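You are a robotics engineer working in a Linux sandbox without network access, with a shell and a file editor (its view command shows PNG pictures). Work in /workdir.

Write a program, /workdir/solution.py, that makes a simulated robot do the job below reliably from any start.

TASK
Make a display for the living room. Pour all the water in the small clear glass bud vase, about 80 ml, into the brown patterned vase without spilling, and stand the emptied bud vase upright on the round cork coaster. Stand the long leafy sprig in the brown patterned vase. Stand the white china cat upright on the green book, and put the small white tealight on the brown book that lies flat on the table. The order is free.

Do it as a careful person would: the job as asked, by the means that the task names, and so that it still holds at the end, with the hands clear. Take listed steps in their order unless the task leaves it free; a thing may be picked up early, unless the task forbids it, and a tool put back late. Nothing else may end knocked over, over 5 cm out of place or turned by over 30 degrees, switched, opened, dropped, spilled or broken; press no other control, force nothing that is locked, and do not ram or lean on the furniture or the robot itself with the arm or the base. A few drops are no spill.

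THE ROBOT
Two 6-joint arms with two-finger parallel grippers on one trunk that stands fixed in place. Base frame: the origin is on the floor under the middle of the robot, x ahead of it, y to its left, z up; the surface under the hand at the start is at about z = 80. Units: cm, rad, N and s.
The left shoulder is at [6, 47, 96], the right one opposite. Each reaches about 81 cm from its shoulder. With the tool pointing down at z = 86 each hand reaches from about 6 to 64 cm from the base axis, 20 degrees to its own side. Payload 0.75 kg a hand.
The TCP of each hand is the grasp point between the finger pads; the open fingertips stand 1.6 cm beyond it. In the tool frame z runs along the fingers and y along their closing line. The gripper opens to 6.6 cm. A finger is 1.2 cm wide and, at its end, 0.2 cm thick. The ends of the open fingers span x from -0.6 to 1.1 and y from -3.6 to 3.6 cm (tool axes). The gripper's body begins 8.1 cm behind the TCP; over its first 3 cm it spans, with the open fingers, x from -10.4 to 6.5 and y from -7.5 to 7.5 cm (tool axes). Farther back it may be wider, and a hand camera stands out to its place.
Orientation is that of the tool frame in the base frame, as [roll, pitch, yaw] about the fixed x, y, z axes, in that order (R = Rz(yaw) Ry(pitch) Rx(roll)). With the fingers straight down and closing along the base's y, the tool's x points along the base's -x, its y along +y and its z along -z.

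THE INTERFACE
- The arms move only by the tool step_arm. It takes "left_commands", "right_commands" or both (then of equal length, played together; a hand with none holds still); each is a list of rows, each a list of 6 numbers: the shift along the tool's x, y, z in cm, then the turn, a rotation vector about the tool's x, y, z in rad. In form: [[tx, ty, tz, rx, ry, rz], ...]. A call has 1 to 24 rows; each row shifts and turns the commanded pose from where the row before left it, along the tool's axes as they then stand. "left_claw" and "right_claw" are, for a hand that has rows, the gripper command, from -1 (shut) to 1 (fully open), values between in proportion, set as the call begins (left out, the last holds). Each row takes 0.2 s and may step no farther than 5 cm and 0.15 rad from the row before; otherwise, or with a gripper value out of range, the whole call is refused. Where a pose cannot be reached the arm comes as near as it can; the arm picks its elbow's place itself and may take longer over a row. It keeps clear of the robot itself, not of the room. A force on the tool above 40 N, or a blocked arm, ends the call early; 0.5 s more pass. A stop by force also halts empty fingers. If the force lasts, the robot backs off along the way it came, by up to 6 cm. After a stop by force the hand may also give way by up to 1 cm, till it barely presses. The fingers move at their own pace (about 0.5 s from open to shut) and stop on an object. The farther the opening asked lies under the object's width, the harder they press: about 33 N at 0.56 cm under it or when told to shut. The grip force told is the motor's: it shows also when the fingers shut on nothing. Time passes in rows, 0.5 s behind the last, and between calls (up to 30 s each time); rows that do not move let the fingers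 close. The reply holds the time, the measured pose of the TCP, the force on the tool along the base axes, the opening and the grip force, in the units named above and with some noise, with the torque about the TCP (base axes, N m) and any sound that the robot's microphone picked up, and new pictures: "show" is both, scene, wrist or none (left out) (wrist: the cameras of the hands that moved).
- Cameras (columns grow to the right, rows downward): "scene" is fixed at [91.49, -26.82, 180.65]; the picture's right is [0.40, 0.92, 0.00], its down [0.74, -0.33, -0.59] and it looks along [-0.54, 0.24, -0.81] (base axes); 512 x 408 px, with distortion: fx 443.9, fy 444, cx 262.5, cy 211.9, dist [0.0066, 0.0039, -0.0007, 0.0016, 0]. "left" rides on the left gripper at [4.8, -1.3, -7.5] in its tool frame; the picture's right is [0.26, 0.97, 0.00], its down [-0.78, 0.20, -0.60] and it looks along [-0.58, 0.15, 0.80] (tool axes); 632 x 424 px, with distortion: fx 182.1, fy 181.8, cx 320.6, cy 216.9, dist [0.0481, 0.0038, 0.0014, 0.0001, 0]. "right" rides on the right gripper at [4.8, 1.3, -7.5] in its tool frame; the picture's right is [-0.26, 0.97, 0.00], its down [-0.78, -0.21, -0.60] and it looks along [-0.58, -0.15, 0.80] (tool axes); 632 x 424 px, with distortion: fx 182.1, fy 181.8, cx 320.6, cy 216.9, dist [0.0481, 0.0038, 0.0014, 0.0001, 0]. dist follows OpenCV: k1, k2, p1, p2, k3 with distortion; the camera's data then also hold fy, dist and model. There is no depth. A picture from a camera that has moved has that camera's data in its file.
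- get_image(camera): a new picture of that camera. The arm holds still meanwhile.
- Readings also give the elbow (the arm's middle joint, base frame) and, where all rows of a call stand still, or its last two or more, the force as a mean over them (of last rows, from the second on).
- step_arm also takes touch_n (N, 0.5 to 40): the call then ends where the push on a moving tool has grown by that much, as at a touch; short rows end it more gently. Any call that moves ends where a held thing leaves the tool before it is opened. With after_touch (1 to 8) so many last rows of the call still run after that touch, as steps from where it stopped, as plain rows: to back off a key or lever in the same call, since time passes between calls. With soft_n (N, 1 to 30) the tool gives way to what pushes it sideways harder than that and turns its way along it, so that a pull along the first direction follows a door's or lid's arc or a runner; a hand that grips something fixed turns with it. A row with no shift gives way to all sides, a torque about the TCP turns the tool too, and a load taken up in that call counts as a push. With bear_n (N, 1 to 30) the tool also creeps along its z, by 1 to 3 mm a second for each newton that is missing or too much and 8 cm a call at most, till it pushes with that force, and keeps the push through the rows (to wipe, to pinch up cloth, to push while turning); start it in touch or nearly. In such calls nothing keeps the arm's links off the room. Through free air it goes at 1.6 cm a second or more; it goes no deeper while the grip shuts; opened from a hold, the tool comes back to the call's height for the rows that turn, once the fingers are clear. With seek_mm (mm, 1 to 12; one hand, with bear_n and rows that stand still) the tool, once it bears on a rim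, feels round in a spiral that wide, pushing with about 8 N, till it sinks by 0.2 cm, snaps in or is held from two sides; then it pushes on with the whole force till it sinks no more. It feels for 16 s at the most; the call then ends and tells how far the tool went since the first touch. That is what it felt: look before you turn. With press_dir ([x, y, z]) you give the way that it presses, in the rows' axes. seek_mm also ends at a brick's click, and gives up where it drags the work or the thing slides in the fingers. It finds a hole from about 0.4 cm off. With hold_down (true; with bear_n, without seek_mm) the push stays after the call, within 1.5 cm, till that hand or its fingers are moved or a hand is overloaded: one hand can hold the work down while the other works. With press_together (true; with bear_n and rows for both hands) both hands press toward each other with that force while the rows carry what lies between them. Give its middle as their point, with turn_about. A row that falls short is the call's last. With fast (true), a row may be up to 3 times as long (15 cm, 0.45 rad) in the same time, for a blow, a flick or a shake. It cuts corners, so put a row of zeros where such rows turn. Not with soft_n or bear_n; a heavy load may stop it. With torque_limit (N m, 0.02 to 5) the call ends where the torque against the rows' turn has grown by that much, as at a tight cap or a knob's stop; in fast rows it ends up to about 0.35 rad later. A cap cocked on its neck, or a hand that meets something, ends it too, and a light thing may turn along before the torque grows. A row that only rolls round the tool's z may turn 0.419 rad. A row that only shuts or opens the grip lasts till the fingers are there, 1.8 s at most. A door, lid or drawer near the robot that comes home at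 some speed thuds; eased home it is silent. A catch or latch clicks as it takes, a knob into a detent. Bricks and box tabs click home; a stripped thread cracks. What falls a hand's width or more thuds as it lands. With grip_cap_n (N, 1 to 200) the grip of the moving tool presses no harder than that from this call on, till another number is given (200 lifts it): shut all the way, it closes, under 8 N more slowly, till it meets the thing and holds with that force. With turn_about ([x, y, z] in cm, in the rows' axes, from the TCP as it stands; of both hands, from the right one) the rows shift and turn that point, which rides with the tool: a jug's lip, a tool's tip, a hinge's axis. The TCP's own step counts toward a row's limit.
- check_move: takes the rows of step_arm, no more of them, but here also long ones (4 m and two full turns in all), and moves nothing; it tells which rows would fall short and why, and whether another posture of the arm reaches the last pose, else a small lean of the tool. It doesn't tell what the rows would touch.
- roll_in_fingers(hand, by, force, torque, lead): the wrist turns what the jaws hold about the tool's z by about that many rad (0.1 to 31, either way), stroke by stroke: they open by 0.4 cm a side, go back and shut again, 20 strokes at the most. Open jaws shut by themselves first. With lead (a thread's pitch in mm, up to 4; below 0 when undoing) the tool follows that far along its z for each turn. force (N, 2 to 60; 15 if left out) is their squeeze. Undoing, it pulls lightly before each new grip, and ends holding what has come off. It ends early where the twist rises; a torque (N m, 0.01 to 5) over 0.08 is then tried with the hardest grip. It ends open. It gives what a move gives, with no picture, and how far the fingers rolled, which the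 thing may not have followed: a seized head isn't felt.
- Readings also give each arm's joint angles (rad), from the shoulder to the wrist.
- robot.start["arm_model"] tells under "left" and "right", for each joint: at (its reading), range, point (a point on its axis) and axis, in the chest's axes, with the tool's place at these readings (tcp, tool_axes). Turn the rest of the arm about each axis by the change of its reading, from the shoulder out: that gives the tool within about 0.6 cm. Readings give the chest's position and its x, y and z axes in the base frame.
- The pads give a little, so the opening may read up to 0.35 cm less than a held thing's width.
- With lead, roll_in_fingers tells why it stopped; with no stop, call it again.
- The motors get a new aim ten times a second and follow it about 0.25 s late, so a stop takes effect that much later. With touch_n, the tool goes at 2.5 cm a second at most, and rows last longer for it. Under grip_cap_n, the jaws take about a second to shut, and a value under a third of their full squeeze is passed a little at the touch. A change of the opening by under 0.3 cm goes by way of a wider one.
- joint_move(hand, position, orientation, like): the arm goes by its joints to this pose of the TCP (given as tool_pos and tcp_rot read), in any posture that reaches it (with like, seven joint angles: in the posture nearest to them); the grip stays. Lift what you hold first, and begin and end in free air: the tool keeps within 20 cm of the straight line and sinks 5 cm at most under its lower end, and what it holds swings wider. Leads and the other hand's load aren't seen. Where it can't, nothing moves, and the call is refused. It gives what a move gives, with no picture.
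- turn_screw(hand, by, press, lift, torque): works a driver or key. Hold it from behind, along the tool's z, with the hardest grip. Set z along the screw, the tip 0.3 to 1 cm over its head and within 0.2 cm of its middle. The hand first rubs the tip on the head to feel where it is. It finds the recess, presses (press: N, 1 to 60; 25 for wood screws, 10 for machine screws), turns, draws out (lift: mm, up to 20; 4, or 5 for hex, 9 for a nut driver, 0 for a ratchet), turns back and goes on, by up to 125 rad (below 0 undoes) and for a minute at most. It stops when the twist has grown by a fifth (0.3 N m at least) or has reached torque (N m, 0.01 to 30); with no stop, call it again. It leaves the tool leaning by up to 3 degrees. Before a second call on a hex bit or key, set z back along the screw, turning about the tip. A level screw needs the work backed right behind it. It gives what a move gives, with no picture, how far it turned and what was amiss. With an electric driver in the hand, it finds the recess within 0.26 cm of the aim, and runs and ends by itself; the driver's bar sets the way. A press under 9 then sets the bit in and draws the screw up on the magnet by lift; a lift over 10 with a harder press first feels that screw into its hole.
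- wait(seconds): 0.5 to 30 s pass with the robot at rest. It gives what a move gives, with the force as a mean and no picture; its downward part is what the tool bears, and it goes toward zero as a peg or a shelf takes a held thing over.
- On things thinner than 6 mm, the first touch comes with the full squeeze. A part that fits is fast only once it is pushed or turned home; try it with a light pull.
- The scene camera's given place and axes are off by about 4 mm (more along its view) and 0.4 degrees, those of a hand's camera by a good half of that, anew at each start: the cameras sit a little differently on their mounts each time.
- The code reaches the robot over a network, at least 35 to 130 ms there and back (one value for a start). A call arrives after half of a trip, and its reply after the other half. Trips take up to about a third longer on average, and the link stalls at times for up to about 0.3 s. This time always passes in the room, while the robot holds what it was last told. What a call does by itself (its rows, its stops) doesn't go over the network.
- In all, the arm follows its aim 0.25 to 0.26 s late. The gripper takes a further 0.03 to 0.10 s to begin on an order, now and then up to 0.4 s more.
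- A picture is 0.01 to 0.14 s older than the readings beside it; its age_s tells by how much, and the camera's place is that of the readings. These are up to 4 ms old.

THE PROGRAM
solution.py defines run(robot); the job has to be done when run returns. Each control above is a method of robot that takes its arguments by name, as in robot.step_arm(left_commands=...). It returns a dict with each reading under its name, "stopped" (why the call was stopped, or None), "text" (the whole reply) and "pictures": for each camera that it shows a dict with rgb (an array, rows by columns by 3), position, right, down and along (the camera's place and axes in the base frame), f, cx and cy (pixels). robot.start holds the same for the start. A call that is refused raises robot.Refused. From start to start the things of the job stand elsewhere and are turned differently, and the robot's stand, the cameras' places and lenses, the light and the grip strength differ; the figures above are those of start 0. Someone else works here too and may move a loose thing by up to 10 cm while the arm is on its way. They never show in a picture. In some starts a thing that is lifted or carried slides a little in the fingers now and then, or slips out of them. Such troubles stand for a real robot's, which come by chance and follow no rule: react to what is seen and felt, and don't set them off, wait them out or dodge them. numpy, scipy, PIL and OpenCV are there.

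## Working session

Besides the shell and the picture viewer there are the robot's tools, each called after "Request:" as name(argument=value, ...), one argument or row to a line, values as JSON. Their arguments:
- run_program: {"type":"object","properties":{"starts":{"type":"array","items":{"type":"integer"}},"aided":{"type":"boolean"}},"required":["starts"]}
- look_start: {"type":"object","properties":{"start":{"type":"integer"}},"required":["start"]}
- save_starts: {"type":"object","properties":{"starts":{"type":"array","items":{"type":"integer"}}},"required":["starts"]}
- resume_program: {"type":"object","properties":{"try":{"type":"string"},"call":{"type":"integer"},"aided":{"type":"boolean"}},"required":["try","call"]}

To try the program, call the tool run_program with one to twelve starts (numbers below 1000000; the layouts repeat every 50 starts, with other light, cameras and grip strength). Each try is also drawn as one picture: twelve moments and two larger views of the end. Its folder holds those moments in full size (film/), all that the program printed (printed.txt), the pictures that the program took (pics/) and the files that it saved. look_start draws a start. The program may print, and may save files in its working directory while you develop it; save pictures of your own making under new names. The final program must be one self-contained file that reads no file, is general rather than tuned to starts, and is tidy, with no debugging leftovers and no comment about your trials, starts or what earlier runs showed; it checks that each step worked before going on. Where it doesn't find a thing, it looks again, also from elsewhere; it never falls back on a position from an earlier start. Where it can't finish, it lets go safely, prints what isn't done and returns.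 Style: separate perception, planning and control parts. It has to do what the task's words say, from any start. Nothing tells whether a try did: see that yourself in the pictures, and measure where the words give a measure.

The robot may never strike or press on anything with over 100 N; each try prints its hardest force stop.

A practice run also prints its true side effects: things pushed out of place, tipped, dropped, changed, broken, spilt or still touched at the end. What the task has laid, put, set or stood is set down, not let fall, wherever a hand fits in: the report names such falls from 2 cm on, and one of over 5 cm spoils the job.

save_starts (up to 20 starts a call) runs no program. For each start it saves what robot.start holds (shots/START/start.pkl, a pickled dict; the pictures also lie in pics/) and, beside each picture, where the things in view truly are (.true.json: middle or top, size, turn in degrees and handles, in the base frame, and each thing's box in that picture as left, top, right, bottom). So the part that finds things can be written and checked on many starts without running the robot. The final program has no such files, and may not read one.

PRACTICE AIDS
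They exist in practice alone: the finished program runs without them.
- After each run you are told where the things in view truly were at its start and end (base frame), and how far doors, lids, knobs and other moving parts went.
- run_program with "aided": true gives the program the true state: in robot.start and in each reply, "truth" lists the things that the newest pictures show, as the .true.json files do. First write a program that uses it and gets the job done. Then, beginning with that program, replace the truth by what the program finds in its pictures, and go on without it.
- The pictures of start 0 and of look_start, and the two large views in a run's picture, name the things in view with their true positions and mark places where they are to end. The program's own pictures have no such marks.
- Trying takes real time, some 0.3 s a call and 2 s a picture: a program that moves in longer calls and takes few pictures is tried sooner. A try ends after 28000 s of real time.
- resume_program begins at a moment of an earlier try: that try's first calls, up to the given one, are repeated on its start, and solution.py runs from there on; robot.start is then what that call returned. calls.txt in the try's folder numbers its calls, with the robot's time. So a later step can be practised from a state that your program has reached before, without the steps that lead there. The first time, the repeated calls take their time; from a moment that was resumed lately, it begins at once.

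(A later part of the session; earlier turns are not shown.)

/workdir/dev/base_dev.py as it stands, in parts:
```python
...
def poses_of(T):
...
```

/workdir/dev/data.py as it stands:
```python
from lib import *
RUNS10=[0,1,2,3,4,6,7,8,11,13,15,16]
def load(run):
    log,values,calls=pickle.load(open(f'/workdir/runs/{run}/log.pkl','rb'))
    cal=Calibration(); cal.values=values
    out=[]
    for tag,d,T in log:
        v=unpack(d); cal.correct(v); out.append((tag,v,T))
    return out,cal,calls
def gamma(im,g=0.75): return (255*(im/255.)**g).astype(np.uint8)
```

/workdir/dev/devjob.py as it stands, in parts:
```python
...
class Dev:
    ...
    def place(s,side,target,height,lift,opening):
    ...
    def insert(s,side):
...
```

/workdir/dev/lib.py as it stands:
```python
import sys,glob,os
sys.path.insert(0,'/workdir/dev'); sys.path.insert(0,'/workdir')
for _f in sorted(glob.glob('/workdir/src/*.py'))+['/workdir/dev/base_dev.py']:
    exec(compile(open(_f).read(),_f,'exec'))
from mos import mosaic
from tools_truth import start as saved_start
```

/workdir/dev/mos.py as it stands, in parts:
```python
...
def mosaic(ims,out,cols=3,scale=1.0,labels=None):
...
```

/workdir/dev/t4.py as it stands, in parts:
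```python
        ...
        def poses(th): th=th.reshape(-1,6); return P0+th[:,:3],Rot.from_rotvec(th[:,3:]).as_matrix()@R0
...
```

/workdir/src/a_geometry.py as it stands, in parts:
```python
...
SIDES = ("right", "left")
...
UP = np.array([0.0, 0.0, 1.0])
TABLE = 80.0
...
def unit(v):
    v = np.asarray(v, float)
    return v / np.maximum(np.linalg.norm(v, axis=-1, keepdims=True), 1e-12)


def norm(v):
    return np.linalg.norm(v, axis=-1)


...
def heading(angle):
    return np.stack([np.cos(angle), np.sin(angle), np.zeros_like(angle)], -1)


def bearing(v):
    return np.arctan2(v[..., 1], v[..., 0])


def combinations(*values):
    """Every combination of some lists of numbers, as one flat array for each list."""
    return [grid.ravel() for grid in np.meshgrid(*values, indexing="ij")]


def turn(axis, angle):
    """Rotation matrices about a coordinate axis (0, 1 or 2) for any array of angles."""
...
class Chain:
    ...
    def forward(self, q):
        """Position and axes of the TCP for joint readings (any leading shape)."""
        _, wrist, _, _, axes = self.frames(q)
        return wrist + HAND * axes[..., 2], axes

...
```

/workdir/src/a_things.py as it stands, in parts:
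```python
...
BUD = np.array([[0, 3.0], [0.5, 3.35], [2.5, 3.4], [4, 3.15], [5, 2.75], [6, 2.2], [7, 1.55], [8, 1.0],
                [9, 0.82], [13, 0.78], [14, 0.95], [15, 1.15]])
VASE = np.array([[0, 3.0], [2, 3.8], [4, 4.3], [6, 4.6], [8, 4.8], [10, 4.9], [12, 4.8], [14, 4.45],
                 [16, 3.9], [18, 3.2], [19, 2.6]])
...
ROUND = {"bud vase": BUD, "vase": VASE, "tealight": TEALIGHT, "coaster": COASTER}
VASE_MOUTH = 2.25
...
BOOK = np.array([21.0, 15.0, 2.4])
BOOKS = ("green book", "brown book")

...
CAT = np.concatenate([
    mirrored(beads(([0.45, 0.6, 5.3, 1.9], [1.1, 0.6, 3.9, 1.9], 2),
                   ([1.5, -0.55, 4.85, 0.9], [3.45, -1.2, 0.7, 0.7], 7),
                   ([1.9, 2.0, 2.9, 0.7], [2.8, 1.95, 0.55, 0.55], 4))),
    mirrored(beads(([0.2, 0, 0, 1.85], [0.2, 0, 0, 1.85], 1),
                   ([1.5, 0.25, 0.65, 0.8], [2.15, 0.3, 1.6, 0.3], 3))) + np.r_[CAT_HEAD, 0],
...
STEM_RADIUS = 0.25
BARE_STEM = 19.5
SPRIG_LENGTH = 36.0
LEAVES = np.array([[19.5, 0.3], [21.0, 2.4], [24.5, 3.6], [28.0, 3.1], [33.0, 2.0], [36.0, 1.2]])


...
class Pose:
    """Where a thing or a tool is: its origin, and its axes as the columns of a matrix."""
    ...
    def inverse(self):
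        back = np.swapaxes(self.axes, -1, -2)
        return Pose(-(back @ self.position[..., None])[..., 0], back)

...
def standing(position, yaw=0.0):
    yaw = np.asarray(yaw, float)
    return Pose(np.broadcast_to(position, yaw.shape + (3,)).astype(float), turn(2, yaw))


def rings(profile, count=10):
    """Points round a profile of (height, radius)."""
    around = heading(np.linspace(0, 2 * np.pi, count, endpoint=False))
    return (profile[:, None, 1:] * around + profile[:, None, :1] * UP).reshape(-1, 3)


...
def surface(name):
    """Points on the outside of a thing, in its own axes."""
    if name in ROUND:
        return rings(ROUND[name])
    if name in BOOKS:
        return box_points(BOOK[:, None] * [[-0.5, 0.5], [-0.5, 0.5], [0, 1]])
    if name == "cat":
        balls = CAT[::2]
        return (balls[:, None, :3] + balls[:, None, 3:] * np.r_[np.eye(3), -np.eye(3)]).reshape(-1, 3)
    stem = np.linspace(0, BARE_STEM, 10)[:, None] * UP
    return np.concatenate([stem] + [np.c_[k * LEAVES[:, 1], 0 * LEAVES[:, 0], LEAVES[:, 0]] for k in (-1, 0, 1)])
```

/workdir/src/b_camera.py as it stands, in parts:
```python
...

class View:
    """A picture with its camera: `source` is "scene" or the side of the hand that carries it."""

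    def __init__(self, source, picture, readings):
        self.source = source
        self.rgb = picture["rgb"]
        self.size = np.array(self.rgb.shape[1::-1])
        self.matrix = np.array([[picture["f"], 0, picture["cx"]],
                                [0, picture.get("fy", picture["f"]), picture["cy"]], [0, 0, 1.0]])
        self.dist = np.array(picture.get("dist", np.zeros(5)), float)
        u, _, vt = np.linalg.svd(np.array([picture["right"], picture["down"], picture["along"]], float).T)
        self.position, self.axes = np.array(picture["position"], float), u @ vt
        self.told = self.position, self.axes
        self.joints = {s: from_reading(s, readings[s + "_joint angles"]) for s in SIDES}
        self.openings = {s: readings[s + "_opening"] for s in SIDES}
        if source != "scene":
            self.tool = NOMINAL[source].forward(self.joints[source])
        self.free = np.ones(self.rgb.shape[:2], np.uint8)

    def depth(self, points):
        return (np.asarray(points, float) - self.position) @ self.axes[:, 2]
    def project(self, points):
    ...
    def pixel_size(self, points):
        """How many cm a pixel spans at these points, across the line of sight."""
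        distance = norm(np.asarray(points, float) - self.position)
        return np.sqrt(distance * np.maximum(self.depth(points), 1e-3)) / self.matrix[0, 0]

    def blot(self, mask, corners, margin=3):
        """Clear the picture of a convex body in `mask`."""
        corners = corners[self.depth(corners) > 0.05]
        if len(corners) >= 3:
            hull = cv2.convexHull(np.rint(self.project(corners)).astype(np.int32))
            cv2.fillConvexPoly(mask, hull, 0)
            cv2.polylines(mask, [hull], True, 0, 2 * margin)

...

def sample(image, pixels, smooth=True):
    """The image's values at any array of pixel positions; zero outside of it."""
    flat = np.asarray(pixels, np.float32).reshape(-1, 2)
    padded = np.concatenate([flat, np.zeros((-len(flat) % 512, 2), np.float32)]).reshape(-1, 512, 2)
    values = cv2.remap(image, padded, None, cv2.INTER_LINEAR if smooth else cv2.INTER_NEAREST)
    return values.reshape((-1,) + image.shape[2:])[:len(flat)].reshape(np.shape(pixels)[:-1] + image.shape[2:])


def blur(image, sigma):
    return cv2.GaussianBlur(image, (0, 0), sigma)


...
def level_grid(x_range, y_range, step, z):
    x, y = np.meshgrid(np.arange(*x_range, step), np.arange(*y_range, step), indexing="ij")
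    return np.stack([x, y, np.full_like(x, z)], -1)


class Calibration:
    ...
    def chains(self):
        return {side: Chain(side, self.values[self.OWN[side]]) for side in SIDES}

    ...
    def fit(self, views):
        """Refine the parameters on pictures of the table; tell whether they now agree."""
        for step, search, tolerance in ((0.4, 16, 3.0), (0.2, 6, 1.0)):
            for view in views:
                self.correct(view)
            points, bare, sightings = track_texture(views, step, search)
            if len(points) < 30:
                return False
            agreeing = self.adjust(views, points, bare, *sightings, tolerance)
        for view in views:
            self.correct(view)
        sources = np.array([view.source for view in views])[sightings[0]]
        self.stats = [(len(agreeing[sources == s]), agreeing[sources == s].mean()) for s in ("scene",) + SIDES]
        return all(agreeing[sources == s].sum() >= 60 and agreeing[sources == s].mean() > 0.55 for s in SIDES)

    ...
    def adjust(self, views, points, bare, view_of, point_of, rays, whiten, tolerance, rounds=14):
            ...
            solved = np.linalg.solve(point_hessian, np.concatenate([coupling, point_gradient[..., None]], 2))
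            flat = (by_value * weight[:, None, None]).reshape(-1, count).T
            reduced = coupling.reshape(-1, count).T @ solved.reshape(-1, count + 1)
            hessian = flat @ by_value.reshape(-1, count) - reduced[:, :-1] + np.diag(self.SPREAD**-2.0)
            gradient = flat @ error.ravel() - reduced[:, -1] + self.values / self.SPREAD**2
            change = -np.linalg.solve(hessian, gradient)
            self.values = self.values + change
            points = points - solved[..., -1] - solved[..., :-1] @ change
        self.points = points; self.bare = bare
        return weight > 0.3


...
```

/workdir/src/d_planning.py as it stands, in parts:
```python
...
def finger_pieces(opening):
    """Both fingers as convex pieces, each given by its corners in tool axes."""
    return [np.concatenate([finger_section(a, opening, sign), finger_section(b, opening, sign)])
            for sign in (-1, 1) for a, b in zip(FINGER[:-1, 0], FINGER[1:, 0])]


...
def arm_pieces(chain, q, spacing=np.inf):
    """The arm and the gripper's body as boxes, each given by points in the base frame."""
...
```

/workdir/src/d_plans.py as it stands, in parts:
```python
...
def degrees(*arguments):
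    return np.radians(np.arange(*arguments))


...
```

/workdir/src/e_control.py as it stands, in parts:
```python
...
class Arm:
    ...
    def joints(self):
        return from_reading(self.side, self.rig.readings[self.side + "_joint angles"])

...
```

View /workdir/view/a.png

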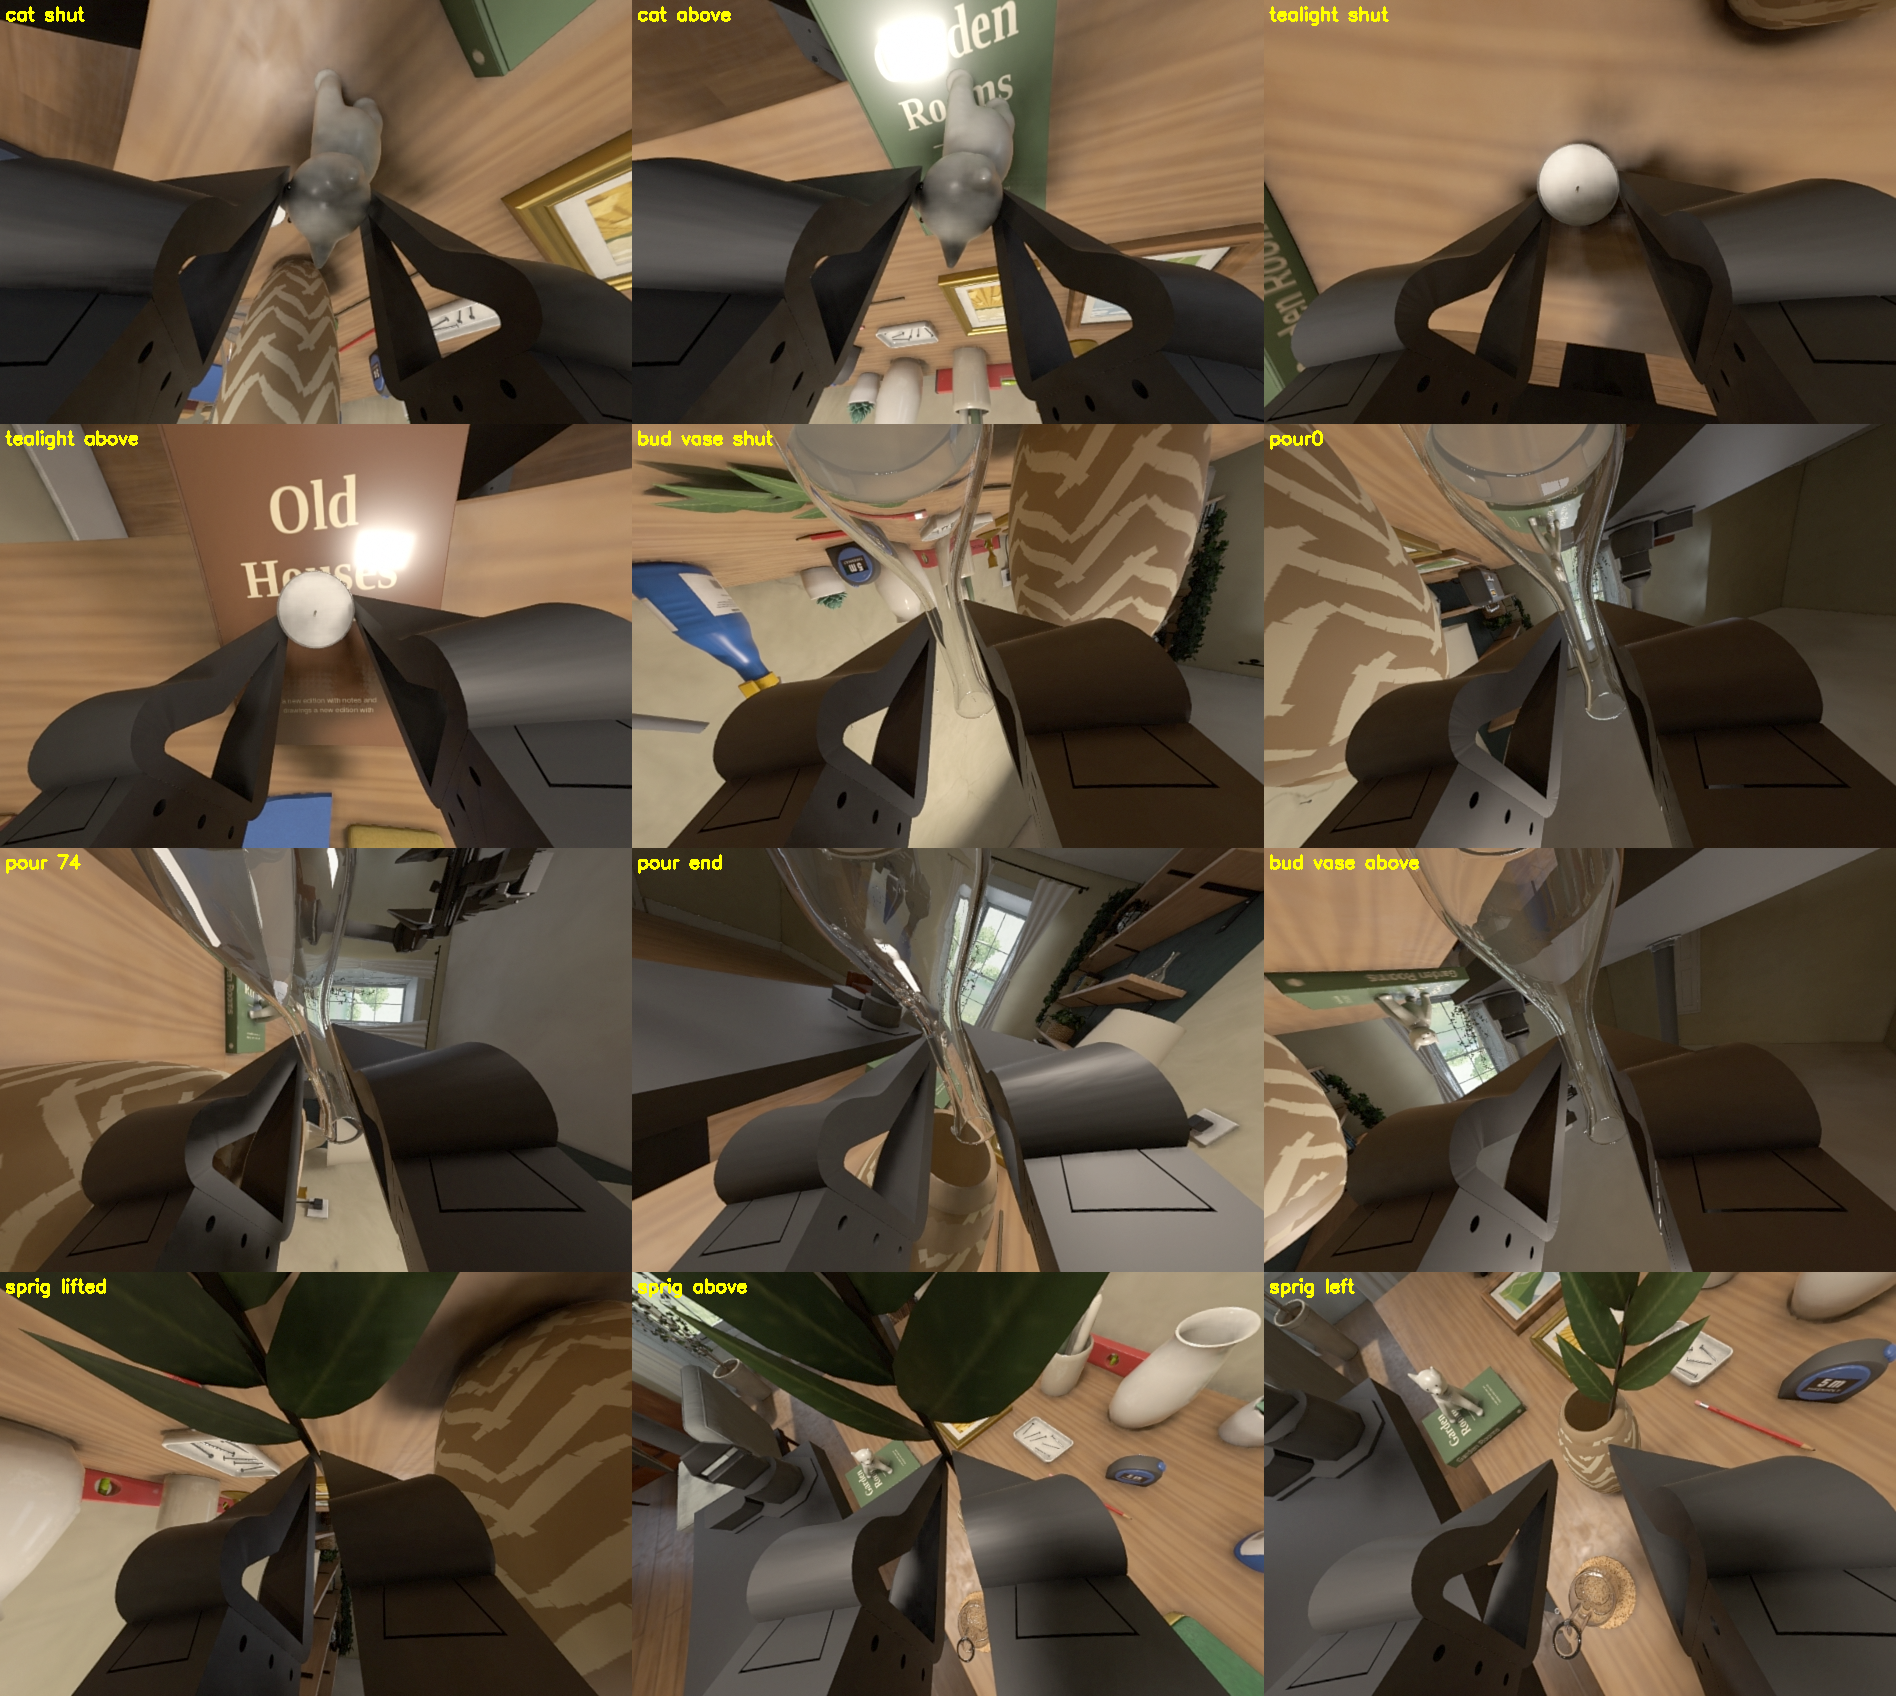

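```bash
cd /workdir && cat > dev/p3.py <<'E'
import sys; sys.path.insert(0,'/workdir/dev')
from data import *
ims=[]
for i in RUNS10[:10]:
    L,cal,_=load(f'010_start{i}'); W=poses_of(L[0][2]); p=W['sprig']
    x,z=np.meshgrid(np.arange(-5,5,0.05),np.arange(-2,40,0.05),indexing='ij')
    P=p.place(np.stack([x,0*x+0.3,z],-1).reshape(-1,3)).reshape(x.shape+(3,))
    v=L[1][1]
    im=gamma(sample(v.rgb,v.project(P)))[...,::-1].copy()
    for k in range(0,40,5): cv2.line(im,(40+20*k,0),(40+20*k,12),(255,255,255),1)
    im[100,::8]=(255,255,0)
    ims.append(im); print(L[0][2]['sprig'])
mosaic(ims,'view/a.png',2,1)
E
python3 dev/p3.py
```

```text
{'name': 'bay sprig', 'centre': [60.1, -1.0, 80.5], 'size': [7.1, 1.2, 36.0], 'yaw': 0.0, 'tilt': 90, 'foot_top_z': [79.6, 81.3]}
{'name': 'bay sprig', 'centre': [60.1, -6.0, 80.5], 'size': [7.1, 1.2, 36.0], 'yaw': 0.0, 'tilt': 90, 'foot_top_z': [79.6, 81.3]}
{'name': 'bay sprig', 'centre': [60.1, -11.0, 80.5], 'size': [7.1, 1.2, 36.0], 'yaw': 0.0, 'tilt': 90, 'foot_top_z': [79.6, 81.3]}
{'name': 'bay sprig', 'centre': [60.1, -11.0, 80.5], 'size': [7.1, 1.2, 36.0], 'yaw': 0.0, 'tilt': 90, 'foot_top_z': [79.6, 81.3]}
{'name': 'bay sprig', 'centre': [60.1, -11.0, 80.5], 'size': [7.1, 1.2, 36.0], 'yaw': 0.0, 'tilt': 90, 'foot_top_z': [79.6, 81.3]}
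{'name': 'bay sprig', 'centre': [65.1, -6.0, 80.5], 'size': [7.1, 1.2, 36.0], 'yaw': 0.0, 'tilt': 90, 'foot_top_z': [79.6, 81.3]}
{'name': 'bay sprig', 'centre': [60.1, -6.0, 80.5], 'size': [7.1, 1.2, 36.0], 'yaw': 0.0, 'tilt': 90, 'foot_top_z': [79.6, 81.3]}
{'name': 'bay sprig', 'centre': [60.1, -1.0, 80.5], 'size': [7.1, 1.2, 36.0], 'yaw': 0.0, 'tilt': 90, 'foot_top_z': [79.6, 81.3]}
{'name': 'bay sprig', 'centre': [60.1, -6.0, 80.5], 'size': [7.1, 1.2, 36.0], 'yaw': 0.0, 'tilt': 90, 'foot_top_z': [79.6, 81.3]}
{'name': 'bay sprig', 'centre': [60.1, -6.0, 80.5], 'size': [7.1, 1.2, 36.0], 'yaw': 0.0, 'tilt': 90, 'foot_top_z': [79.6, 81.3]}
```

View /workdir/view/a.png

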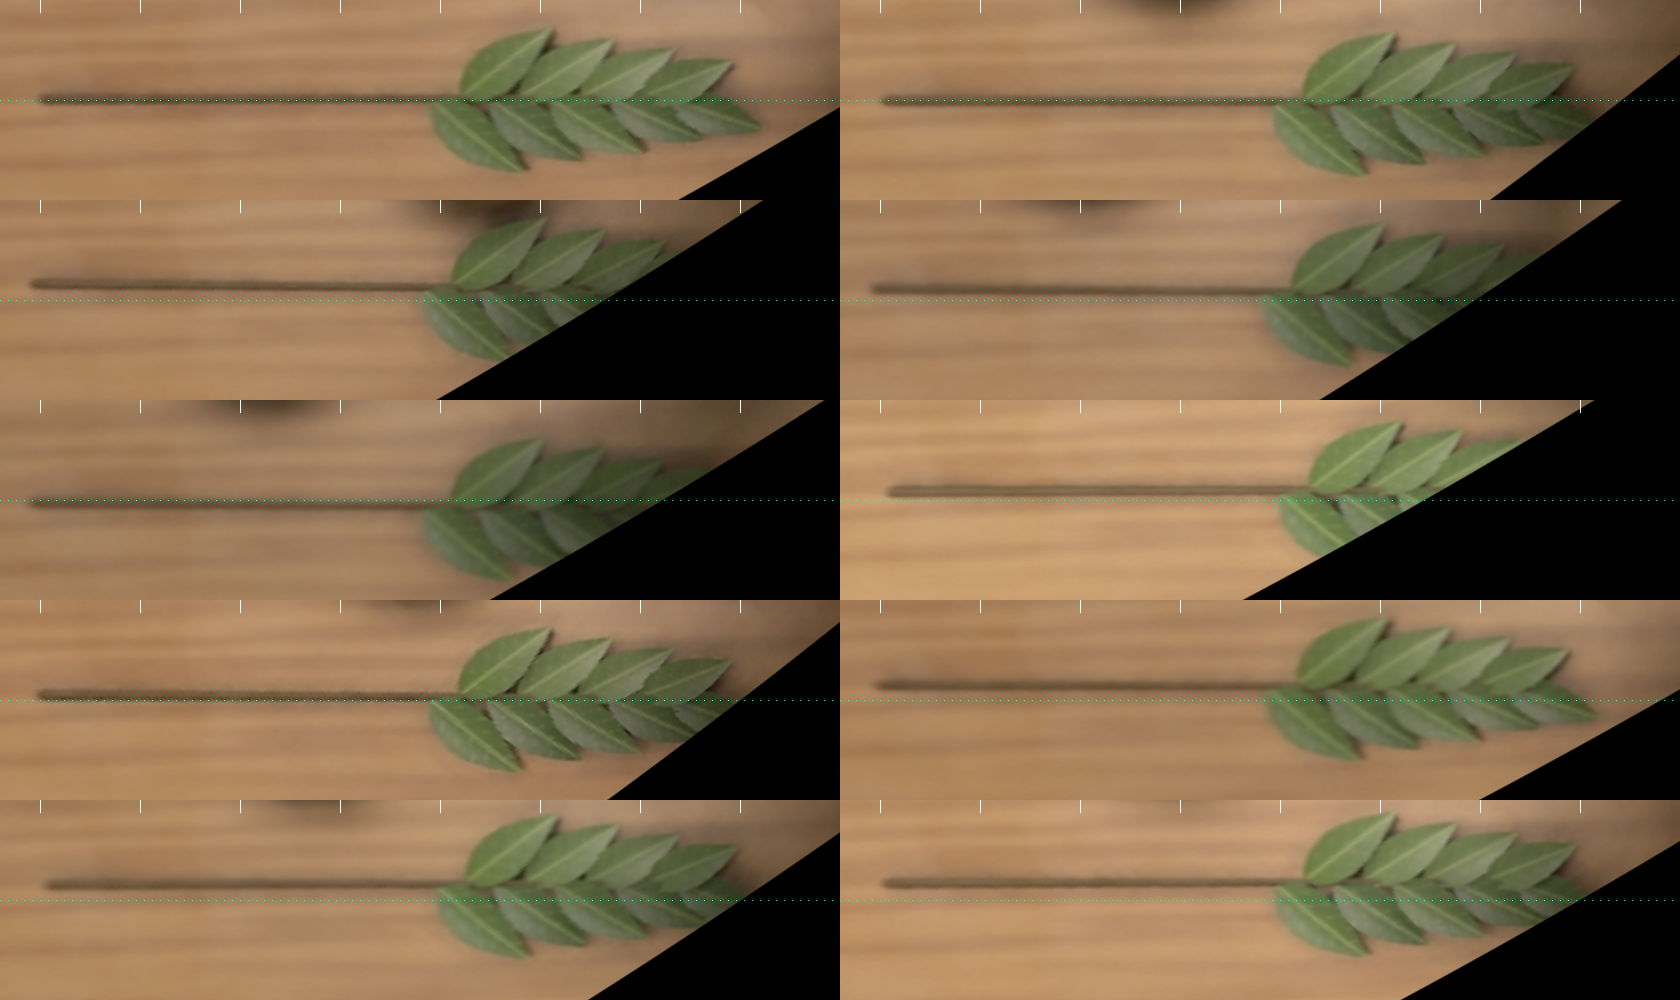

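```bash
cd /workdir && python3 - <<'E'
import re
p='src/a_things.py'; s=open(p).read()
s=s.replace('''LEAVES = np.array([[19.5, 0.3], [21.0, 2.4], [24.5, 3.6], [28.0, 3.1], [33.0, 2.0], [36.0, 1.2]])
''','''LEAVES = np.array([[0.3, 0, 19.5], [1.4, 0, 19.7], [2.7, 0, 20.8], [3.5, 0, 23.6], [2.7, 0, 26.5], [2.3, 0, 29.5],
                   [1.5, 0, 35.6], [-0.2, 0, 33.6], [-1.8, 0, 34.2], [-2.3, 0, 30.5], [-2.7, 0, 27.3],
                   [-3.3, 0, 24.6], [-2.2, 0, 21.8], [-0.3, 0, 21.0]])
''')
s=s.replace('''    stem = np.linspace(0, BARE_STEM, 10)[:, None] * UP
    return np.concatenate([stem] + [np.c_[k * LEAVES[:, 1], 0 * LEAVES[:, 0], LEAVES[:, 0]] for k in (-1, 0, 1)])''','''    return np.concatenate([np.linspace(0, SPRIG_LENGTH, 16)[:, None] * UP, LEAVES])''')
open(p,'w').write(s)

p='src/b_camera.py'; s=open(p).read()
a=s.index('    def blot('); b=s.index('def sample(')
s=s[:a]+'''    def hide(self, horizon, corners, margin=3):
        """Enter a convex body into `horizon`, which holds for each pixel how far one can see."""
        corners = corners[self.depth(corners) > 0.05]
        if len(corners) >= 3:
            hull = cv2.convexHull(np.rint(self.project(corners)).astype(np.int32))
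            mask = cv2.fillConvexPoly(np.zeros(horizon.shape, np.uint8), hull, 1)
            cv2.polylines(mask, [hull], True, 1, 2 * margin)
            np.minimum(horizon, norm(corners.mean(0) - self.position), out=horizon, where=mask > 0)

    def mask_robot(self, chains):
        """Mark the pixels that the robot's own arms and fingers cover."""
        self.horizon = np.full(self.rgb.shape[:2], FAR, np.float32)
        for side, chain in chains.items():
            position, axes = chain.forward(self.joints[side])
            for piece in finger_pieces(self.openings[side]):
                self.hide(self.horizon, position + piece @ axes.T)
            if side == self.source:
                self.horizon[self.horizon < 20] = 0
            else:
                for piece in arm_pieces(chain, self.joints[side]):
                    self.hide(self.horizon, piece)
        self.free = (self.horizon == FAR).astype(np.uint8)


'''+s[b:]
s=s.replace('''        self.free = np.ones(self.rgb.shape[:2], np.uint8)

    def depth''','''        self.horizon = self.free = self.pyramids = None

    def depth''')
s=s.replace('''

class View:''','''FAR = 1000.0


class View:''')
s=s.replace("        self.points = points; self.bare = bare\n","")
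s=s.replace('''        self.stats = [(len(agreeing[sources == s]), agreeing[sources == s].mean()) for s in ("scene",) + SIDES]\n''','')
open(p,'w').write(s)
E
cat > src/c_finding.py <<'E'


# =====================================================================================
# Perception: finding a thing by matching its outline and colour in several pictures
# =====================================================================================

# Colours against that of the table's wood, as logs: brightness, red over green, green over blue.
COLOUR_WEIGHTS = np.array([0.25, 1.0, 1.0], np.float32)
TINTS = {name: COLOUR_WEIGHTS * np.array(tint, np.float32) for name, tint in {
    "white": (0.4, -0.24, -0.27), "cork": (0.3, -0.01, 0.06), "shade": (-1.1, 0.06, 0.18),
    "green book": (-0.15, -0.4, 0.0), "brown book": (-0.3, 0.13, 0.02), "leaf": (-0.45, -0.43, 0.18),
    "stem": (-0.5, -0.1, 0.05)}.items()}
LEVELS = 5


def colours(rgb):
    red, green, blue = np.moveaxis(np.log(blur(rgb.astype(np.float32), 0.7) + 8), -1, 0)
    return np.stack([(red + green + blue) / 3, red - green, green - blue], -1) * COLOUR_WEIGHTS


def wood_colour(views):
    """The colour that most of the table has in these pictures."""
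    grid = level_grid((33, 62), (-26, 20), 1.0, TABLE)
    found = [sample(colours(view.rgb), view.project(grid))[sample(view.free, view.project(grid), False) > 0]
             for view in views]
    return np.median(np.concatenate(found), 0)


class Pyramid:
    """An image at several degrees of blur, laid side by side so that one look-up serves them all."""

    def __init__(self, image):
        levels = [image]
        for _ in range(LEVELS - 1):
            levels.append(cv2.pyrDown(levels[-1]))
        self.starts = np.r_[0, np.cumsum([level.shape[1] + 2 for level in levels[:-1]])]
        self.sheet = np.concatenate([cv2.copyMakeBorder(level, 0, len(image) - len(level), 0, 2, cv2.BORDER_REPLICATE)
                                     for level in levels], 1)

    def sample(self, pixels, spread):
        level = np.clip(np.log2(spread / 0.9), 0, LEVELS - 1).astype(int)
        scaled = pixels / 2.0**level[..., None]
        scaled[..., 0] += self.starts[level]
        return sample(self.sheet, scaled)


def prepare(view, wood):
    """Give a view its pyramids: of the colours, and of the direction of lines as a doubled angle."""
    image = colours(view.rgb) - wood
    gy, gx = np.gradient(image * np.float32([4, 0.7, 0.7]), axis=(0, 1))
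    strength = (gx * gx + gy * gy).sum(-1, keepdims=True) + 0.02**2
    lines = np.stack([(gx * gx - gy * gy).sum(-1), 2 * (gx * gy).sum(-1)], -1) / strength
    view.pyramids = Pyramid(image), Pyramid(blur(lines, 0.7))
    return view


@dataclass
class Marks:
    """Where a thing should show in a picture, in its own axes.

    With a tint and tangents they are edges that have the tint on their left; with only a tint,
    spots of that colour; with only tangents, lines of any colour.
    """

    tint: str
    points: np.ndarray
    tangents: np.ndarray = None
    weights: np.ndarray = 1.0


def circle(tint, height, radius, count, weight=1.0):
    outward = heading(np.linspace(0, 2 * np.pi, count, endpoint=False))
    return Marks(tint, radius * outward + height * UP, np.cross(UP, outward), weight / count)


def disc(tint, height, radius, weight=1.0):
    return Marks(tint, rings(np.array([[height, radius / 2], [height, radius]]), 5), None, weight / 10)


def polyline(tint, corners, spacing, weight=1.0):
    steps = np.diff(corners, axis=0)
    gone = np.r_[0, np.cumsum(norm(steps))]
    at = np.arange(spacing / 2, gone[-1], spacing)
    piece = np.searchsorted(gone, at) - 1
    tangents = unit(steps)[piece]
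    return Marks(tint, corners[piece] + (at - gone[piece])[:, None] * tangents, tangents, weight / len(at))


def profile_outline(profile, eyes, spacing, weight=1.0):
    """The two flanks of a round thing as seen from each eye."""
    heights = np.arange(profile[0, 0] + spacing / 2, profile[-1, 0], spacing)
    radii = np.interp(heights, *profile.T)
    slopes = np.gradient(radii, heights)
    cosines = (radii - slopes * (heights - eyes[:, 2:])) / np.maximum(norm(eyes[:, :2]), 1e-3)[:, None]
    angles = np.arccos(np.clip(cosines, -1, 1))
    outward = heading(bearing(eyes)[:, None] + np.concatenate([angles, -angles], 1))
    heights, radii, slopes, cosines = (np.tile(v, 2) for v in (heights, radii, slopes, cosines))
    points = radii[:, None] * outward + heights[:, None] * UP
    tangents = unit(np.cross(outward - slopes[:, None] * UP, points - eyes[:, None]))
    return Marks(None, points, tangents, weight / len(heights) * np.sqrt(np.clip(1 - cosines**2, 0, 1)))


def balls_outline(tint, balls, eye, weight=1.0):
    """The outline of a cluster of balls as seen from one eye."""
    centres, radii = balls[:, None, :3], balls[:, None, 3:]
    rays = unit(centres - eye)
    across = unit(np.cross(rays, [0.3, 0.1, 0.95]))
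    angles = np.linspace(0, 2 * np.pi, 14, endpoint=False)[:, None]
    outward = np.cos(angles) * across + np.sin(angles) * np.cross(rays, across)
    points = (centres + radii * outward).reshape(-1, 3)
    gaps = norm(np.cross(unit(points - eye)[:, None], balls[:, :3] - eye)) - balls[:, 3]
    own = np.repeat(np.arange(len(balls)), len(angles))
    gaps[np.arange(len(points)), own] = 0
    keep = gaps.min(1) > -0.02
    lengths = balls[own, 3] * keep
    return Marks(tint, points[keep], np.cross(outward, rays).reshape(-1, 3)[keep], weight * lengths[keep] / lengths.sum())


def stem_outline(eye, width, weight=1.0):
    """Both sides of the bare stem, and the lack of them beyond its end."""
    along = np.r_[np.arange(-2.75, 3, 0.5), np.arange(3.5, BARE_STEM, 1.0)]
    across = unit(np.cross(UP, eye))
    weights = np.where(along < 0, -0.5, 1.0) * weight / (2 * len(along))
    return Marks("stem", np.concatenate([along[:, None] * UP + side * width * across for side in (1, -1)]),
                 np.repeat([UP, -UP], len(along), 0), np.tile(weights, 2))


def gist(name, eyes):
    """Marks that show a thing from afar and do not depend on how it is turned."""
    if name == "bud vase":
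        return [profile_outline(BUD, eyes, 1.5), circle(None, *BUD[-1], 8, 0.6), circle(None, *BUD[1], 10, 0.4)]
    if name == "vase":
        return [circle("shade", VASE[-1, 0], VASE_MOUTH, 10, 0.5), disc("shade", VASE[-1, 0], 1.2, 0.5)]
    if name == "cat":
        return [Marks("white", np.linspace(3.5, 9, 6)[:, None] * UP, None, 1 / 6)]
    if name == "sprig":
        return [disc("leaf", 0.5, 2.2)]
    if name in BOOKS:
        return [disc(name, BOOK[2], 6.5)]
    tint, (height, radius) = "white" if name == "tealight" else "cork", ROUND[name][-1]
    return [circle(tint, height, radius, 10, 0.6), disc(tint, height, 0.6 * radius, 0.4)]


def outline(name, eyes, blur_size):
    """All the marks of a thing; `eyes` are the camera's places in its axes, one for each pose tried."""
    eye = eyes.mean(0)
    if name == "bud vase":
        return [profile_outline(BUD, eyes, 0.5), circle(None, *BUD[-1], 16, 0.4), circle(None, *BUD[1], 24, 0.2)]
    if name == "vase":
        return [circle("shade", VASE[-1, 0], VASE_MOUTH, 24, 0.7), disc("shade", VASE[-1, 0], 1.2, 0.2),
                profile_outline(VASE, eyes, 0.8, 0.6)]
    if name == "cat":
        return [balls_outline("white", CAT, eye, 0.8), Marks("white", CAT[::3, :3], None, 0.2 / len(CAT[::3]))]
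    if name == "sprig":
        return [stem_outline(eye, np.hypot(STEM_RADIUS, 0.8 * blur_size), 0.6),
                polyline("leaf", LEAVES if eye[1] < 0 else LEAVES[::-1], 0.7, 0.4),
                Marks("leaf", 0.5 * (LEAVES + LEAVES.mean(0)), None, 0.1 / len(LEAVES))]
    if name in BOOKS:
        corners = BOOK * [[0.5, 0.5, 1], [-0.5, 0.5, 1], [-0.5, -0.5, 1], [0.5, -0.5, 1], [0.5, 0.5, 1]]
        return [polyline(name, corners, 1.5, 0.7), disc(name, BOOK[2], 6.5, 0.3)]
    tint, (height, radius) = "white" if name == "tealight" else "cork", ROUND[name][-1]
    return [circle(tint, height, radius, 24, 0.75), disc(tint, height, 0.6 * radius, 0.25)]


def evidence(view, horizon, marks, poses, tolerance):
    """For each pose: how much one picture speaks for the marks, and how much of them it shows."""
    points = poses.place(marks.points)
    pixels, size = view.project(points), view.pixel_size(points)
    spread = np.maximum(tolerance / size, 1.2)
    distance = norm(points - view.position)
    weights = marks.weights / (1 + (size / 0.25)**2)
    tones, lines = view.pyramids
    if marks.tangents is None:
        tint = TINTS[marks.tint]
        value = 1.2 * np.exp(-1.7 * ((tones.sample(pixels, spread) - tint)**2).sum(-1) / (tint @ tint)) - 0.2
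        probes = [pixels]
    else:
        along = unit(view.project(poses.place(marks.points + 0.05 * marks.tangents)) - pixels)
        left = along[..., ::-1] * [1, -1]
        probes = [pixels + spread[..., None] * left, pixels - spread[..., None] * left]
        if marks.tint is None:
            doubled = np.stack([left[..., 0]**2 - left[..., 1]**2, 2 * left[..., 0] * left[..., 1]], -1)
            value = (lines.sample(pixels, spread) * doubled).sum(-1)
        else:
            tint, step = TINTS[marks.tint], tones.sample(probes[0], spread) - tones.sample(probes[1], spread)
            value = step @ unit(tint) / np.sqrt((step**2).sum(-1) + 0.4 * (tint @ tint))
    for probe in probes:
        weights = weights * (sample(horizon, probe, False) > distance)
    return (weights * value).sum(-1), np.maximum(weights, 0).sum(-1)


@dataclass
class Sighting:
    """A thing's likeliest pose; `score` is near 1 for a perfect match, `shown` counts whole good views of it."""

    pose: Pose
    score: float
    shown: float


class Matcher:
    """Rates poses of one thing against some pictures, in which other things may hide it."""

    def __init__(self, name, views, others):
        self.name, self.views = name, views
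        self.horizons = [view.horizon.copy() for view in views]
        for view, horizon in zip(views, self.horizons):
            for other, pose in others.items():
                if other in ("vase", "cat") and other != name:
                    view.hide(horizon, pose.place(surface(other)), 1)

    def rate(self, poses, tolerance, roughly=False):
        total, shown = np.zeros((2, len(poses.position)))
        for view, horizon in zip(self.views, self.horizons):
            eyes = poses.inverse().place(view.position)[:, 0]
            blur_size = max(tolerance, 1.2 * view.pixel_size(poses.position.mean(0)))
            for marks in gist(self.name, eyes) if roughly else outline(self.name, eyes, blur_size):
                found = evidence(view, horizon, marks, poses, tolerance)
                total, shown = total + found[0], shown + found[1]
        return total / (shown + 0.15), shown

    def refine(self, vary, steps, tolerances=(0.5, 0.25, 0.12, 0.06)):
        """Climb to the best pose. `vary` makes poses from rows of numbers; `steps` of them move a thing by 1 cm."""
        moves = np.stack(combinations(*[[0, -1, 1]] * len(steps)), -1) * steps
        values = np.zeros(len(steps))
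        for tolerance in tolerances:
            for _ in range(5):
                tried = values + 0.7 * tolerance * moves
                scores, shown = self.rate(vary(tried), max(tolerance, 0.1))
                best = scores.argmax()
                values = tried[best]
                if best == 0:
                    break
        return Sighting(vary(values[None])[0], scores[best], shown[best])

    def polish(self, pose, **options):
        """Refine the pose of a thing that rests on something level."""
        pivot = pose.place(surface(self.name).mean(0))[0]

        def vary(rows):
            spin = turn(2, rows[:, 2:].sum(1))
            return Pose(pivot + np.c_[rows[:, :2], 0 * rows[:, 0]] + spin @ (pose.position - pivot), spin @ pose.axes)

        steps = [1, 1] if self.name in ROUND else [1, 1, 0.3 if self.name == "cat" else 0.08]
        return self.refine(vary, np.array(steps), **options)

    def guesses(self, spot):
        """Poses that put the thing's gist near a spot, in groups that are turned alike."""
        if self.name in ROUND:
            return [standing(spot + level_grid((-0.6, 0.7), (-0.6, 0.7), 0.6, 0).reshape(-1, 3), np.zeros(9))]
        reach, step, yaws = {"cat": (1.6, 0.8, degrees(0, 360, 20)), "sprig": (2.4, 0.8, degrees(0, 360, 5))}.get(
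            self.name, (3.0, 1.0, degrees(0, 180, 7.5)))
        spots = spot + level_grid((-reach, reach + 0.1), (-reach, reach + 0.1), step, 0).reshape(-1, 3)
        groups = [standing(spots, np.full(len(spots), yaw)) for yaw in yaws]
        if self.name == "sprig":
            return [group * Pose(np.array([0, 26.0, 0.35]), turn(0, np.pi / 2)) for group in groups]
        return groups

    def search(self, spots, count=3):
        """The best match among the likeliest few of some spots on a level surface."""
        scores = self.rate(standing(spots, np.zeros(len(spots))), 0.6, roughly=True)[0]
        sightings = []
        for _ in range(count):
            spot = spots[scores.argmax()]
            rated = [(self.rate(group, 0.6)[0], group) for group in self.guesses(spot)]
            fits, group = max(rated, key=lambda pair: pair[0].max())
            sightings.append(self.polish(group[fits.argmax()]))
            scores[norm(spots - spot) < (8 if self.name in BOOKS else 3)] = -1
            if scores.max() < 0.5 * sightings[0].score:
                break
        return sorted(sightings, key=lambda sighting: -sighting.score)
E
cat >> dev/data.py <<'E'
def prepared(run):
    L,cal,calls=load(run)
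    sv=[v for t,v,T in L if t=='survey'] or [v for t,v,T in L]
    woods={s:wood_colour([v for v in sv if v.source==s]) for s in ('scene',)+SIDES}
    for t,v,T in L: prepare(v,woods[v.source])
    return L,cal,calls
ORDER=['vase','green book','brown book','cat','tealight','coaster','sprig','bud vase']
def yaw_of(n,p): return np.degrees(bearing(p.axes[:,2 if n=='sprig' else 0]))
E
cat > dev/p4.py <<'E'
import sys; sys.path.insert(0,'/workdir/dev')
from data import *
for i in map(int,sys.argv[1:]):
    L,cal,_=prepared(f'010_start{i}'); W=poses_of(L[0][2]); views=[v for t,v,T in L if t=='survey']; found={}
    print('start',i)
    for n in ORDER:
        t=time.time(); st=1.5 if n in BOOKS else 0.8
        spots=level_grid((24,72),(-52,48),st,TABLE).reshape(-1,3)
        S=Matcher(n,views,found).search(spots); found[n]=S[0].pose
        print(f"  {n:11s} err {S[0].pose.position-W[n].position} yaw {(yaw_of(n,S[0].pose)-yaw_of(n,W[n])+180)%360-180 if n not in ROUND else 0:6.1f} score {S[0].score:.2f} shown {S[0].shown:.1f} others {[(round(float(s.score),2),round(float(norm(s.pose.position-S[0].pose.position)))) for s in S[1:]]} {time.time()-t:.1f}s")
    pickle.dump({n:tuple(p) for n,p in found.items()},open(f'/tmp/found{i}.pkl','wb'))
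E
export OMP_NUM_THREADS=1 OPENBLAS_NUM_THREADS=1; python3 dev/p4.py 0 8
```

```text
start 0
  vase        err [0.31 0.16 0.  ] yaw    0.0 score 0.67 shown 8.3 others [] 7.7s
  green book  err [0.58 0.07 0.  ] yaw -179.6 score 0.53 shown 4.1 others [(0.53, 0), (0.46, 1)] 2.4s
  brown book  err [0.39 0.03 0.  ] yaw  179.8 score 0.45 shown 4.4 others [(0.38, 5), (0.2, 11)] 2.1s
  cat         err [0.49 0.23 0.  ] yaw   -0.7 score 0.48 shown 5.1 others [(0.48, 0), (0.17, 42)] 8.9s
  tealight    err [0.38 0.1  0.  ] yaw    0.0 score 0.73 shown 5.0 others [(0.5, 31), (0.42, 34)] 7.7s
  coaster     err [ 0.33 -0.01  0.  ] yaw    0.0 score 0.60 shown 5.4 others [(0.6, 0), (0.6, 0)] 6.4s
  sprig       err [-0.12 -0.04  0.1 ] yaw    0.2 score 0.51 shown 5.4 others [(0.51, 0), (0.51, 0)] 14.8s
  bud vase    err [0.25 0.14 0.  ] yaw    0.0 score 0.47 shown 9.2 others [] 9.3s
start 8
  vase        err [-0.29  0.27  0.  ] yaw    0.0 score 0.66 shown 9.0 others [] 6.7s
  green book  err [-0.22  0.14  0.  ] yaw -179.6 score 0.55 shown 4.3 others [(0.42, 5), (0.41, 5)] 2.2s
  brown book  err [-0.09 -0.07  0.  ] yaw -180.0 score 0.45 shown 4.2 others [(0.36, 8), (0.22, 11)] 2.2s
  cat         err [-0.5   0.15  0.  ] yaw    1.3 score 0.53 shown 5.8 others [(0.53, 0), (0.21, 23)] 8.8s
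  tealight    err [-0.37  0.3   0.  ] yaw    0.0 score 0.74 shown 5.6 others [(0.54, 30), (0.52, 35)] 7.4s
  coaster     err [-0.42  0.32  0.  ] yaw    0.0 score 0.60 shown 4.8 others [(0.6, 0), (0.6, 0)] 7.5s
  sprig       err [-0.78  0.16  0.1 ] yaw    0.4 score 0.55 shown 5.4 others [(0.55, 0), (0.55, 0)] 13.6s
  bud vase    err [-0.32  0.22  0.  ] yaw    0.0 score 0.45 shown 8.4 others [] 8.1s
```

```bash
cd /workdir && export OMP_NUM_THREADS=1 OPENBLAS_NUM_THREADS=1; (python3 dev/p4.py 1 2 3 4 6 > /tmp/o1 &  python3 dev/p4.py 7 11 13 15 16 > /tmp/o2; wait); cat /tmp/o1 /tmp/o2
```

```text
bash:  4016 Killed                     python3 dev/p4.py 7 11 13 15 16 > /tmp/o2
```

```bash
cd /workdir && pkill -f p4.py; python3 - <<'E'
s=open('dev/data.py').read()
s=s.replace("def prepared(run):","def prepared(run,want=lambda t,v:t=='survey'):").replace("    for t,v,T in L: prepare(v,woods[v.source])","    L=[(t,prepare(v,woods[v.source]),T) for t,v,T in L if want(t,v)]")
open('dev/data.py','w').write(s)
E
export OMP_NUM_THREADS=1 OPENBLAS_NUM_THREADS=1; (python3 dev/p4.py 1 2 3 4 6 > /tmp/o1 &  python3 dev/p4.py 7 11 13 15 16 > /tmp/o2; wait); cat /tmp/o1 /tmp/o2 | sed 's/ \+/ /g'
```

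```text
start 7
 vase err [0.22 0.14 0. ] yaw 0.0 score 0.65 shown 9.6 others [] 7.9s
 green book err [ 0.22 -0.02 0. ] yaw -179.6 score 0.55 shown 4.7 others [(0.4, 5), (0.38, 4)] 2.3s
 brown book err [0.52 0.07 0. ] yaw 179.8 score 0.39 shown 3.4 others [(0.36, 8), (0.21, 11)] 2.3s
 cat err [-0.02 0.39 0. ] yaw 2.0 score 0.49 shown 4.6 others [(0.49, 0), (0.18, 35)] 9.6s
 tealight err [0.17 0.11 0. ] yaw 0.0 score 0.72 shown 4.4 others [(0.52, 49), (0.49, 31)] 7.3s
 coaster err [ 0.37 -0.07 0. ] yaw 0.0 score 0.60 shown 5.3 others [(0.6, 0), (0.24, 3)] 7.3s
 sprig err [-0.25 0.1 0.1 ] yaw 0.4 score 0.50 shown 4.7 others [(0.5, 0), (0.5, 0)] 13.1s
 bud vase err [0.33 0.16 0. ] yaw 0.0 score 0.45 shown 8.6 others [] 8.7s
start 11
 vase err [-0.38 -0.17 0. ] yaw 0.0 score 0.64 shown 9.9 others [] 6.4s
 green book err [-0.13 -0.16 0. ] yaw -179.8 score 0.57 shown 4.6 others [(0.42, 5), (0.42, 5)] 2.3s
 brown book err [-0.31 -0.13 0. ] yaw 180.0 score 0.42 shown 3.8 others [(0.38, 8), (0.23, 12)] 2.4s
 cat err [-0.31 0.19 0. ] yaw 0.5 score 0.56 shown 5.9 others [(0.56, 0), (0.56, 0)] 9.2s
 tealight err [-0.42 -0.13 0. ] yaw 0.0 score 0.74 shown 4.8 others [(0.55, 54), (0.51, 43)] 6.8s
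 coaster err [-0.43 0.03 0. ] yaw 0.0 score 0.60 shown 5.3 others [(0.6, 0), (0.36, 1)] 6.5s
 sprig err [-0.82 -0.33 0.1 ] yaw 0.2 score 0.53 shown 4.7 others [(0.53, 0), (0.53, 0)] 14.6s
 bud vase err [-0.39 -0.18 0. ] yaw 0.0 score 0.49 shown 8.7 others [] 8.7s
start 13
 vase err [-0.42 -0.03 0. ] yaw 0.0 score 0.65 shown 9.7 others [] 6.7s
 green book err [-0.27 0.08 0. ] yaw -179.8 score 0.52 shown 4.5 others [(0.38, 5), (0.3, 4)] 2.3s
 brown book err [0.48 0.08 0. ] yaw 179.2 score 0.40 shown 4.0 others [(0.38, 8), (0.24, 9)] 2.4s
 cat err [-0.7 0.12 0. ] yaw 0.5 score 0.52 shown 4.7 others [(0.52, 0), (0.23, 31)] 9.2s
 tealight err [-0.43 0.02 0. ] yaw 0.0 score 0.73 shown 5.4 others [(0.55, 38), (0.54, 47)] 7.0s
 coaster err [-0.32 0.04 0. ] yaw 0.0 score 0.58 shown 4.9 others [(0.58, 0), (0.58, 0)] 7.0s
 sprig err [-0.88 -0.23 0.1 ] yaw 0.2 score 0.54 shown 4.7 others [(0.54, 0), (0.54, 0)] 14.7s
 bud vase err [-0.57 -0.02 0. ] yaw 0.0 score 0.49 shown 6.5 others [] 8.3s
start 15
 vase err [-0.17 -0.22 0. ] yaw 0.0 score 0.70 shown 8.5 others [] 6.5s
 green book err [ 0.31 -0.29 0. ] yaw -179.8 score 0.56 shown 4.3 others [(0.41, 5), (0.4, 4)] 2.1s
 brown book err [ 0.73 -0.3 0. ] yaw -179.6 score 0.29 shown 3.7 others [(0.28, 8), (0.21, 8)] 2.0s
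 cat err [-0.11 -0.52 0. ] yaw 1.7 score 0.52 shown 5.4 others [(0.52, 0), (0.22, 29)] 8.4s
 tealight err [ 0.02 -0.24 0. ] yaw 0.0 score 0.71 shown 4.9 others [(0.54, 47), (0.45, 41)] 6.6s
 coaster err [-0.26 -0.38 0. ] yaw 0.0 score 0.61 shown 4.3 others [(0.61, 0), (0.61, 0)] 6.2s
 sprig err [-0.41 -0.53 0.1 ] yaw -0.2 score 0.53 shown 5.9 others [(0.53, 0), (0.53, 0)] 13.2s
 bud vase err [-0.13 -0.43 0. ] yaw 0.0 score 0.46 shown 8.0 others [] 8.2s
start 16
 vase err [-0.07 -0.2 0. ] yaw 0.0 score 0.68 shown 10.7 others [] 6.6s
 green book err [-0.02 -0.36 0. ] yaw -179.6 score 0.55 shown 5.0 others [(0.4, 5), (0.33, 7)] 2.3s
 brown book err [ 0.2 -0.26 0. ] yaw 179.0 score 0.37 shown 3.5 others [(0.35, 8), (0.29, 7)] 2.3s
 cat err [-0.16 0.13 0. ] yaw 1.3 score 0.50 shown 4.6 others [(0.5, 0), (0.5, 0)] 8.9s
 tealight err [-0.07 -0.16 0. ] yaw 0.0 score 0.72 shown 4.6 others [(0.54, 53), (0.53, 35)] 6.6s
 coaster err [ 0.23 -0.25 0. ] yaw 0.0 score 0.57 shown 5.1 others [(0.57, 0), (0.57, 0)] 6.6s
 sprig err [-0.49 -0.28 0.1 ] yaw 0.4 score 0.53 shown 4.1 others [(0.53, 0), (0.53, 0)] 14.0s
 bud vase err [ 0.06 -0.28 0. ] yaw 0.0 score 0.42 shown 5.5 others [] 8.0s
```

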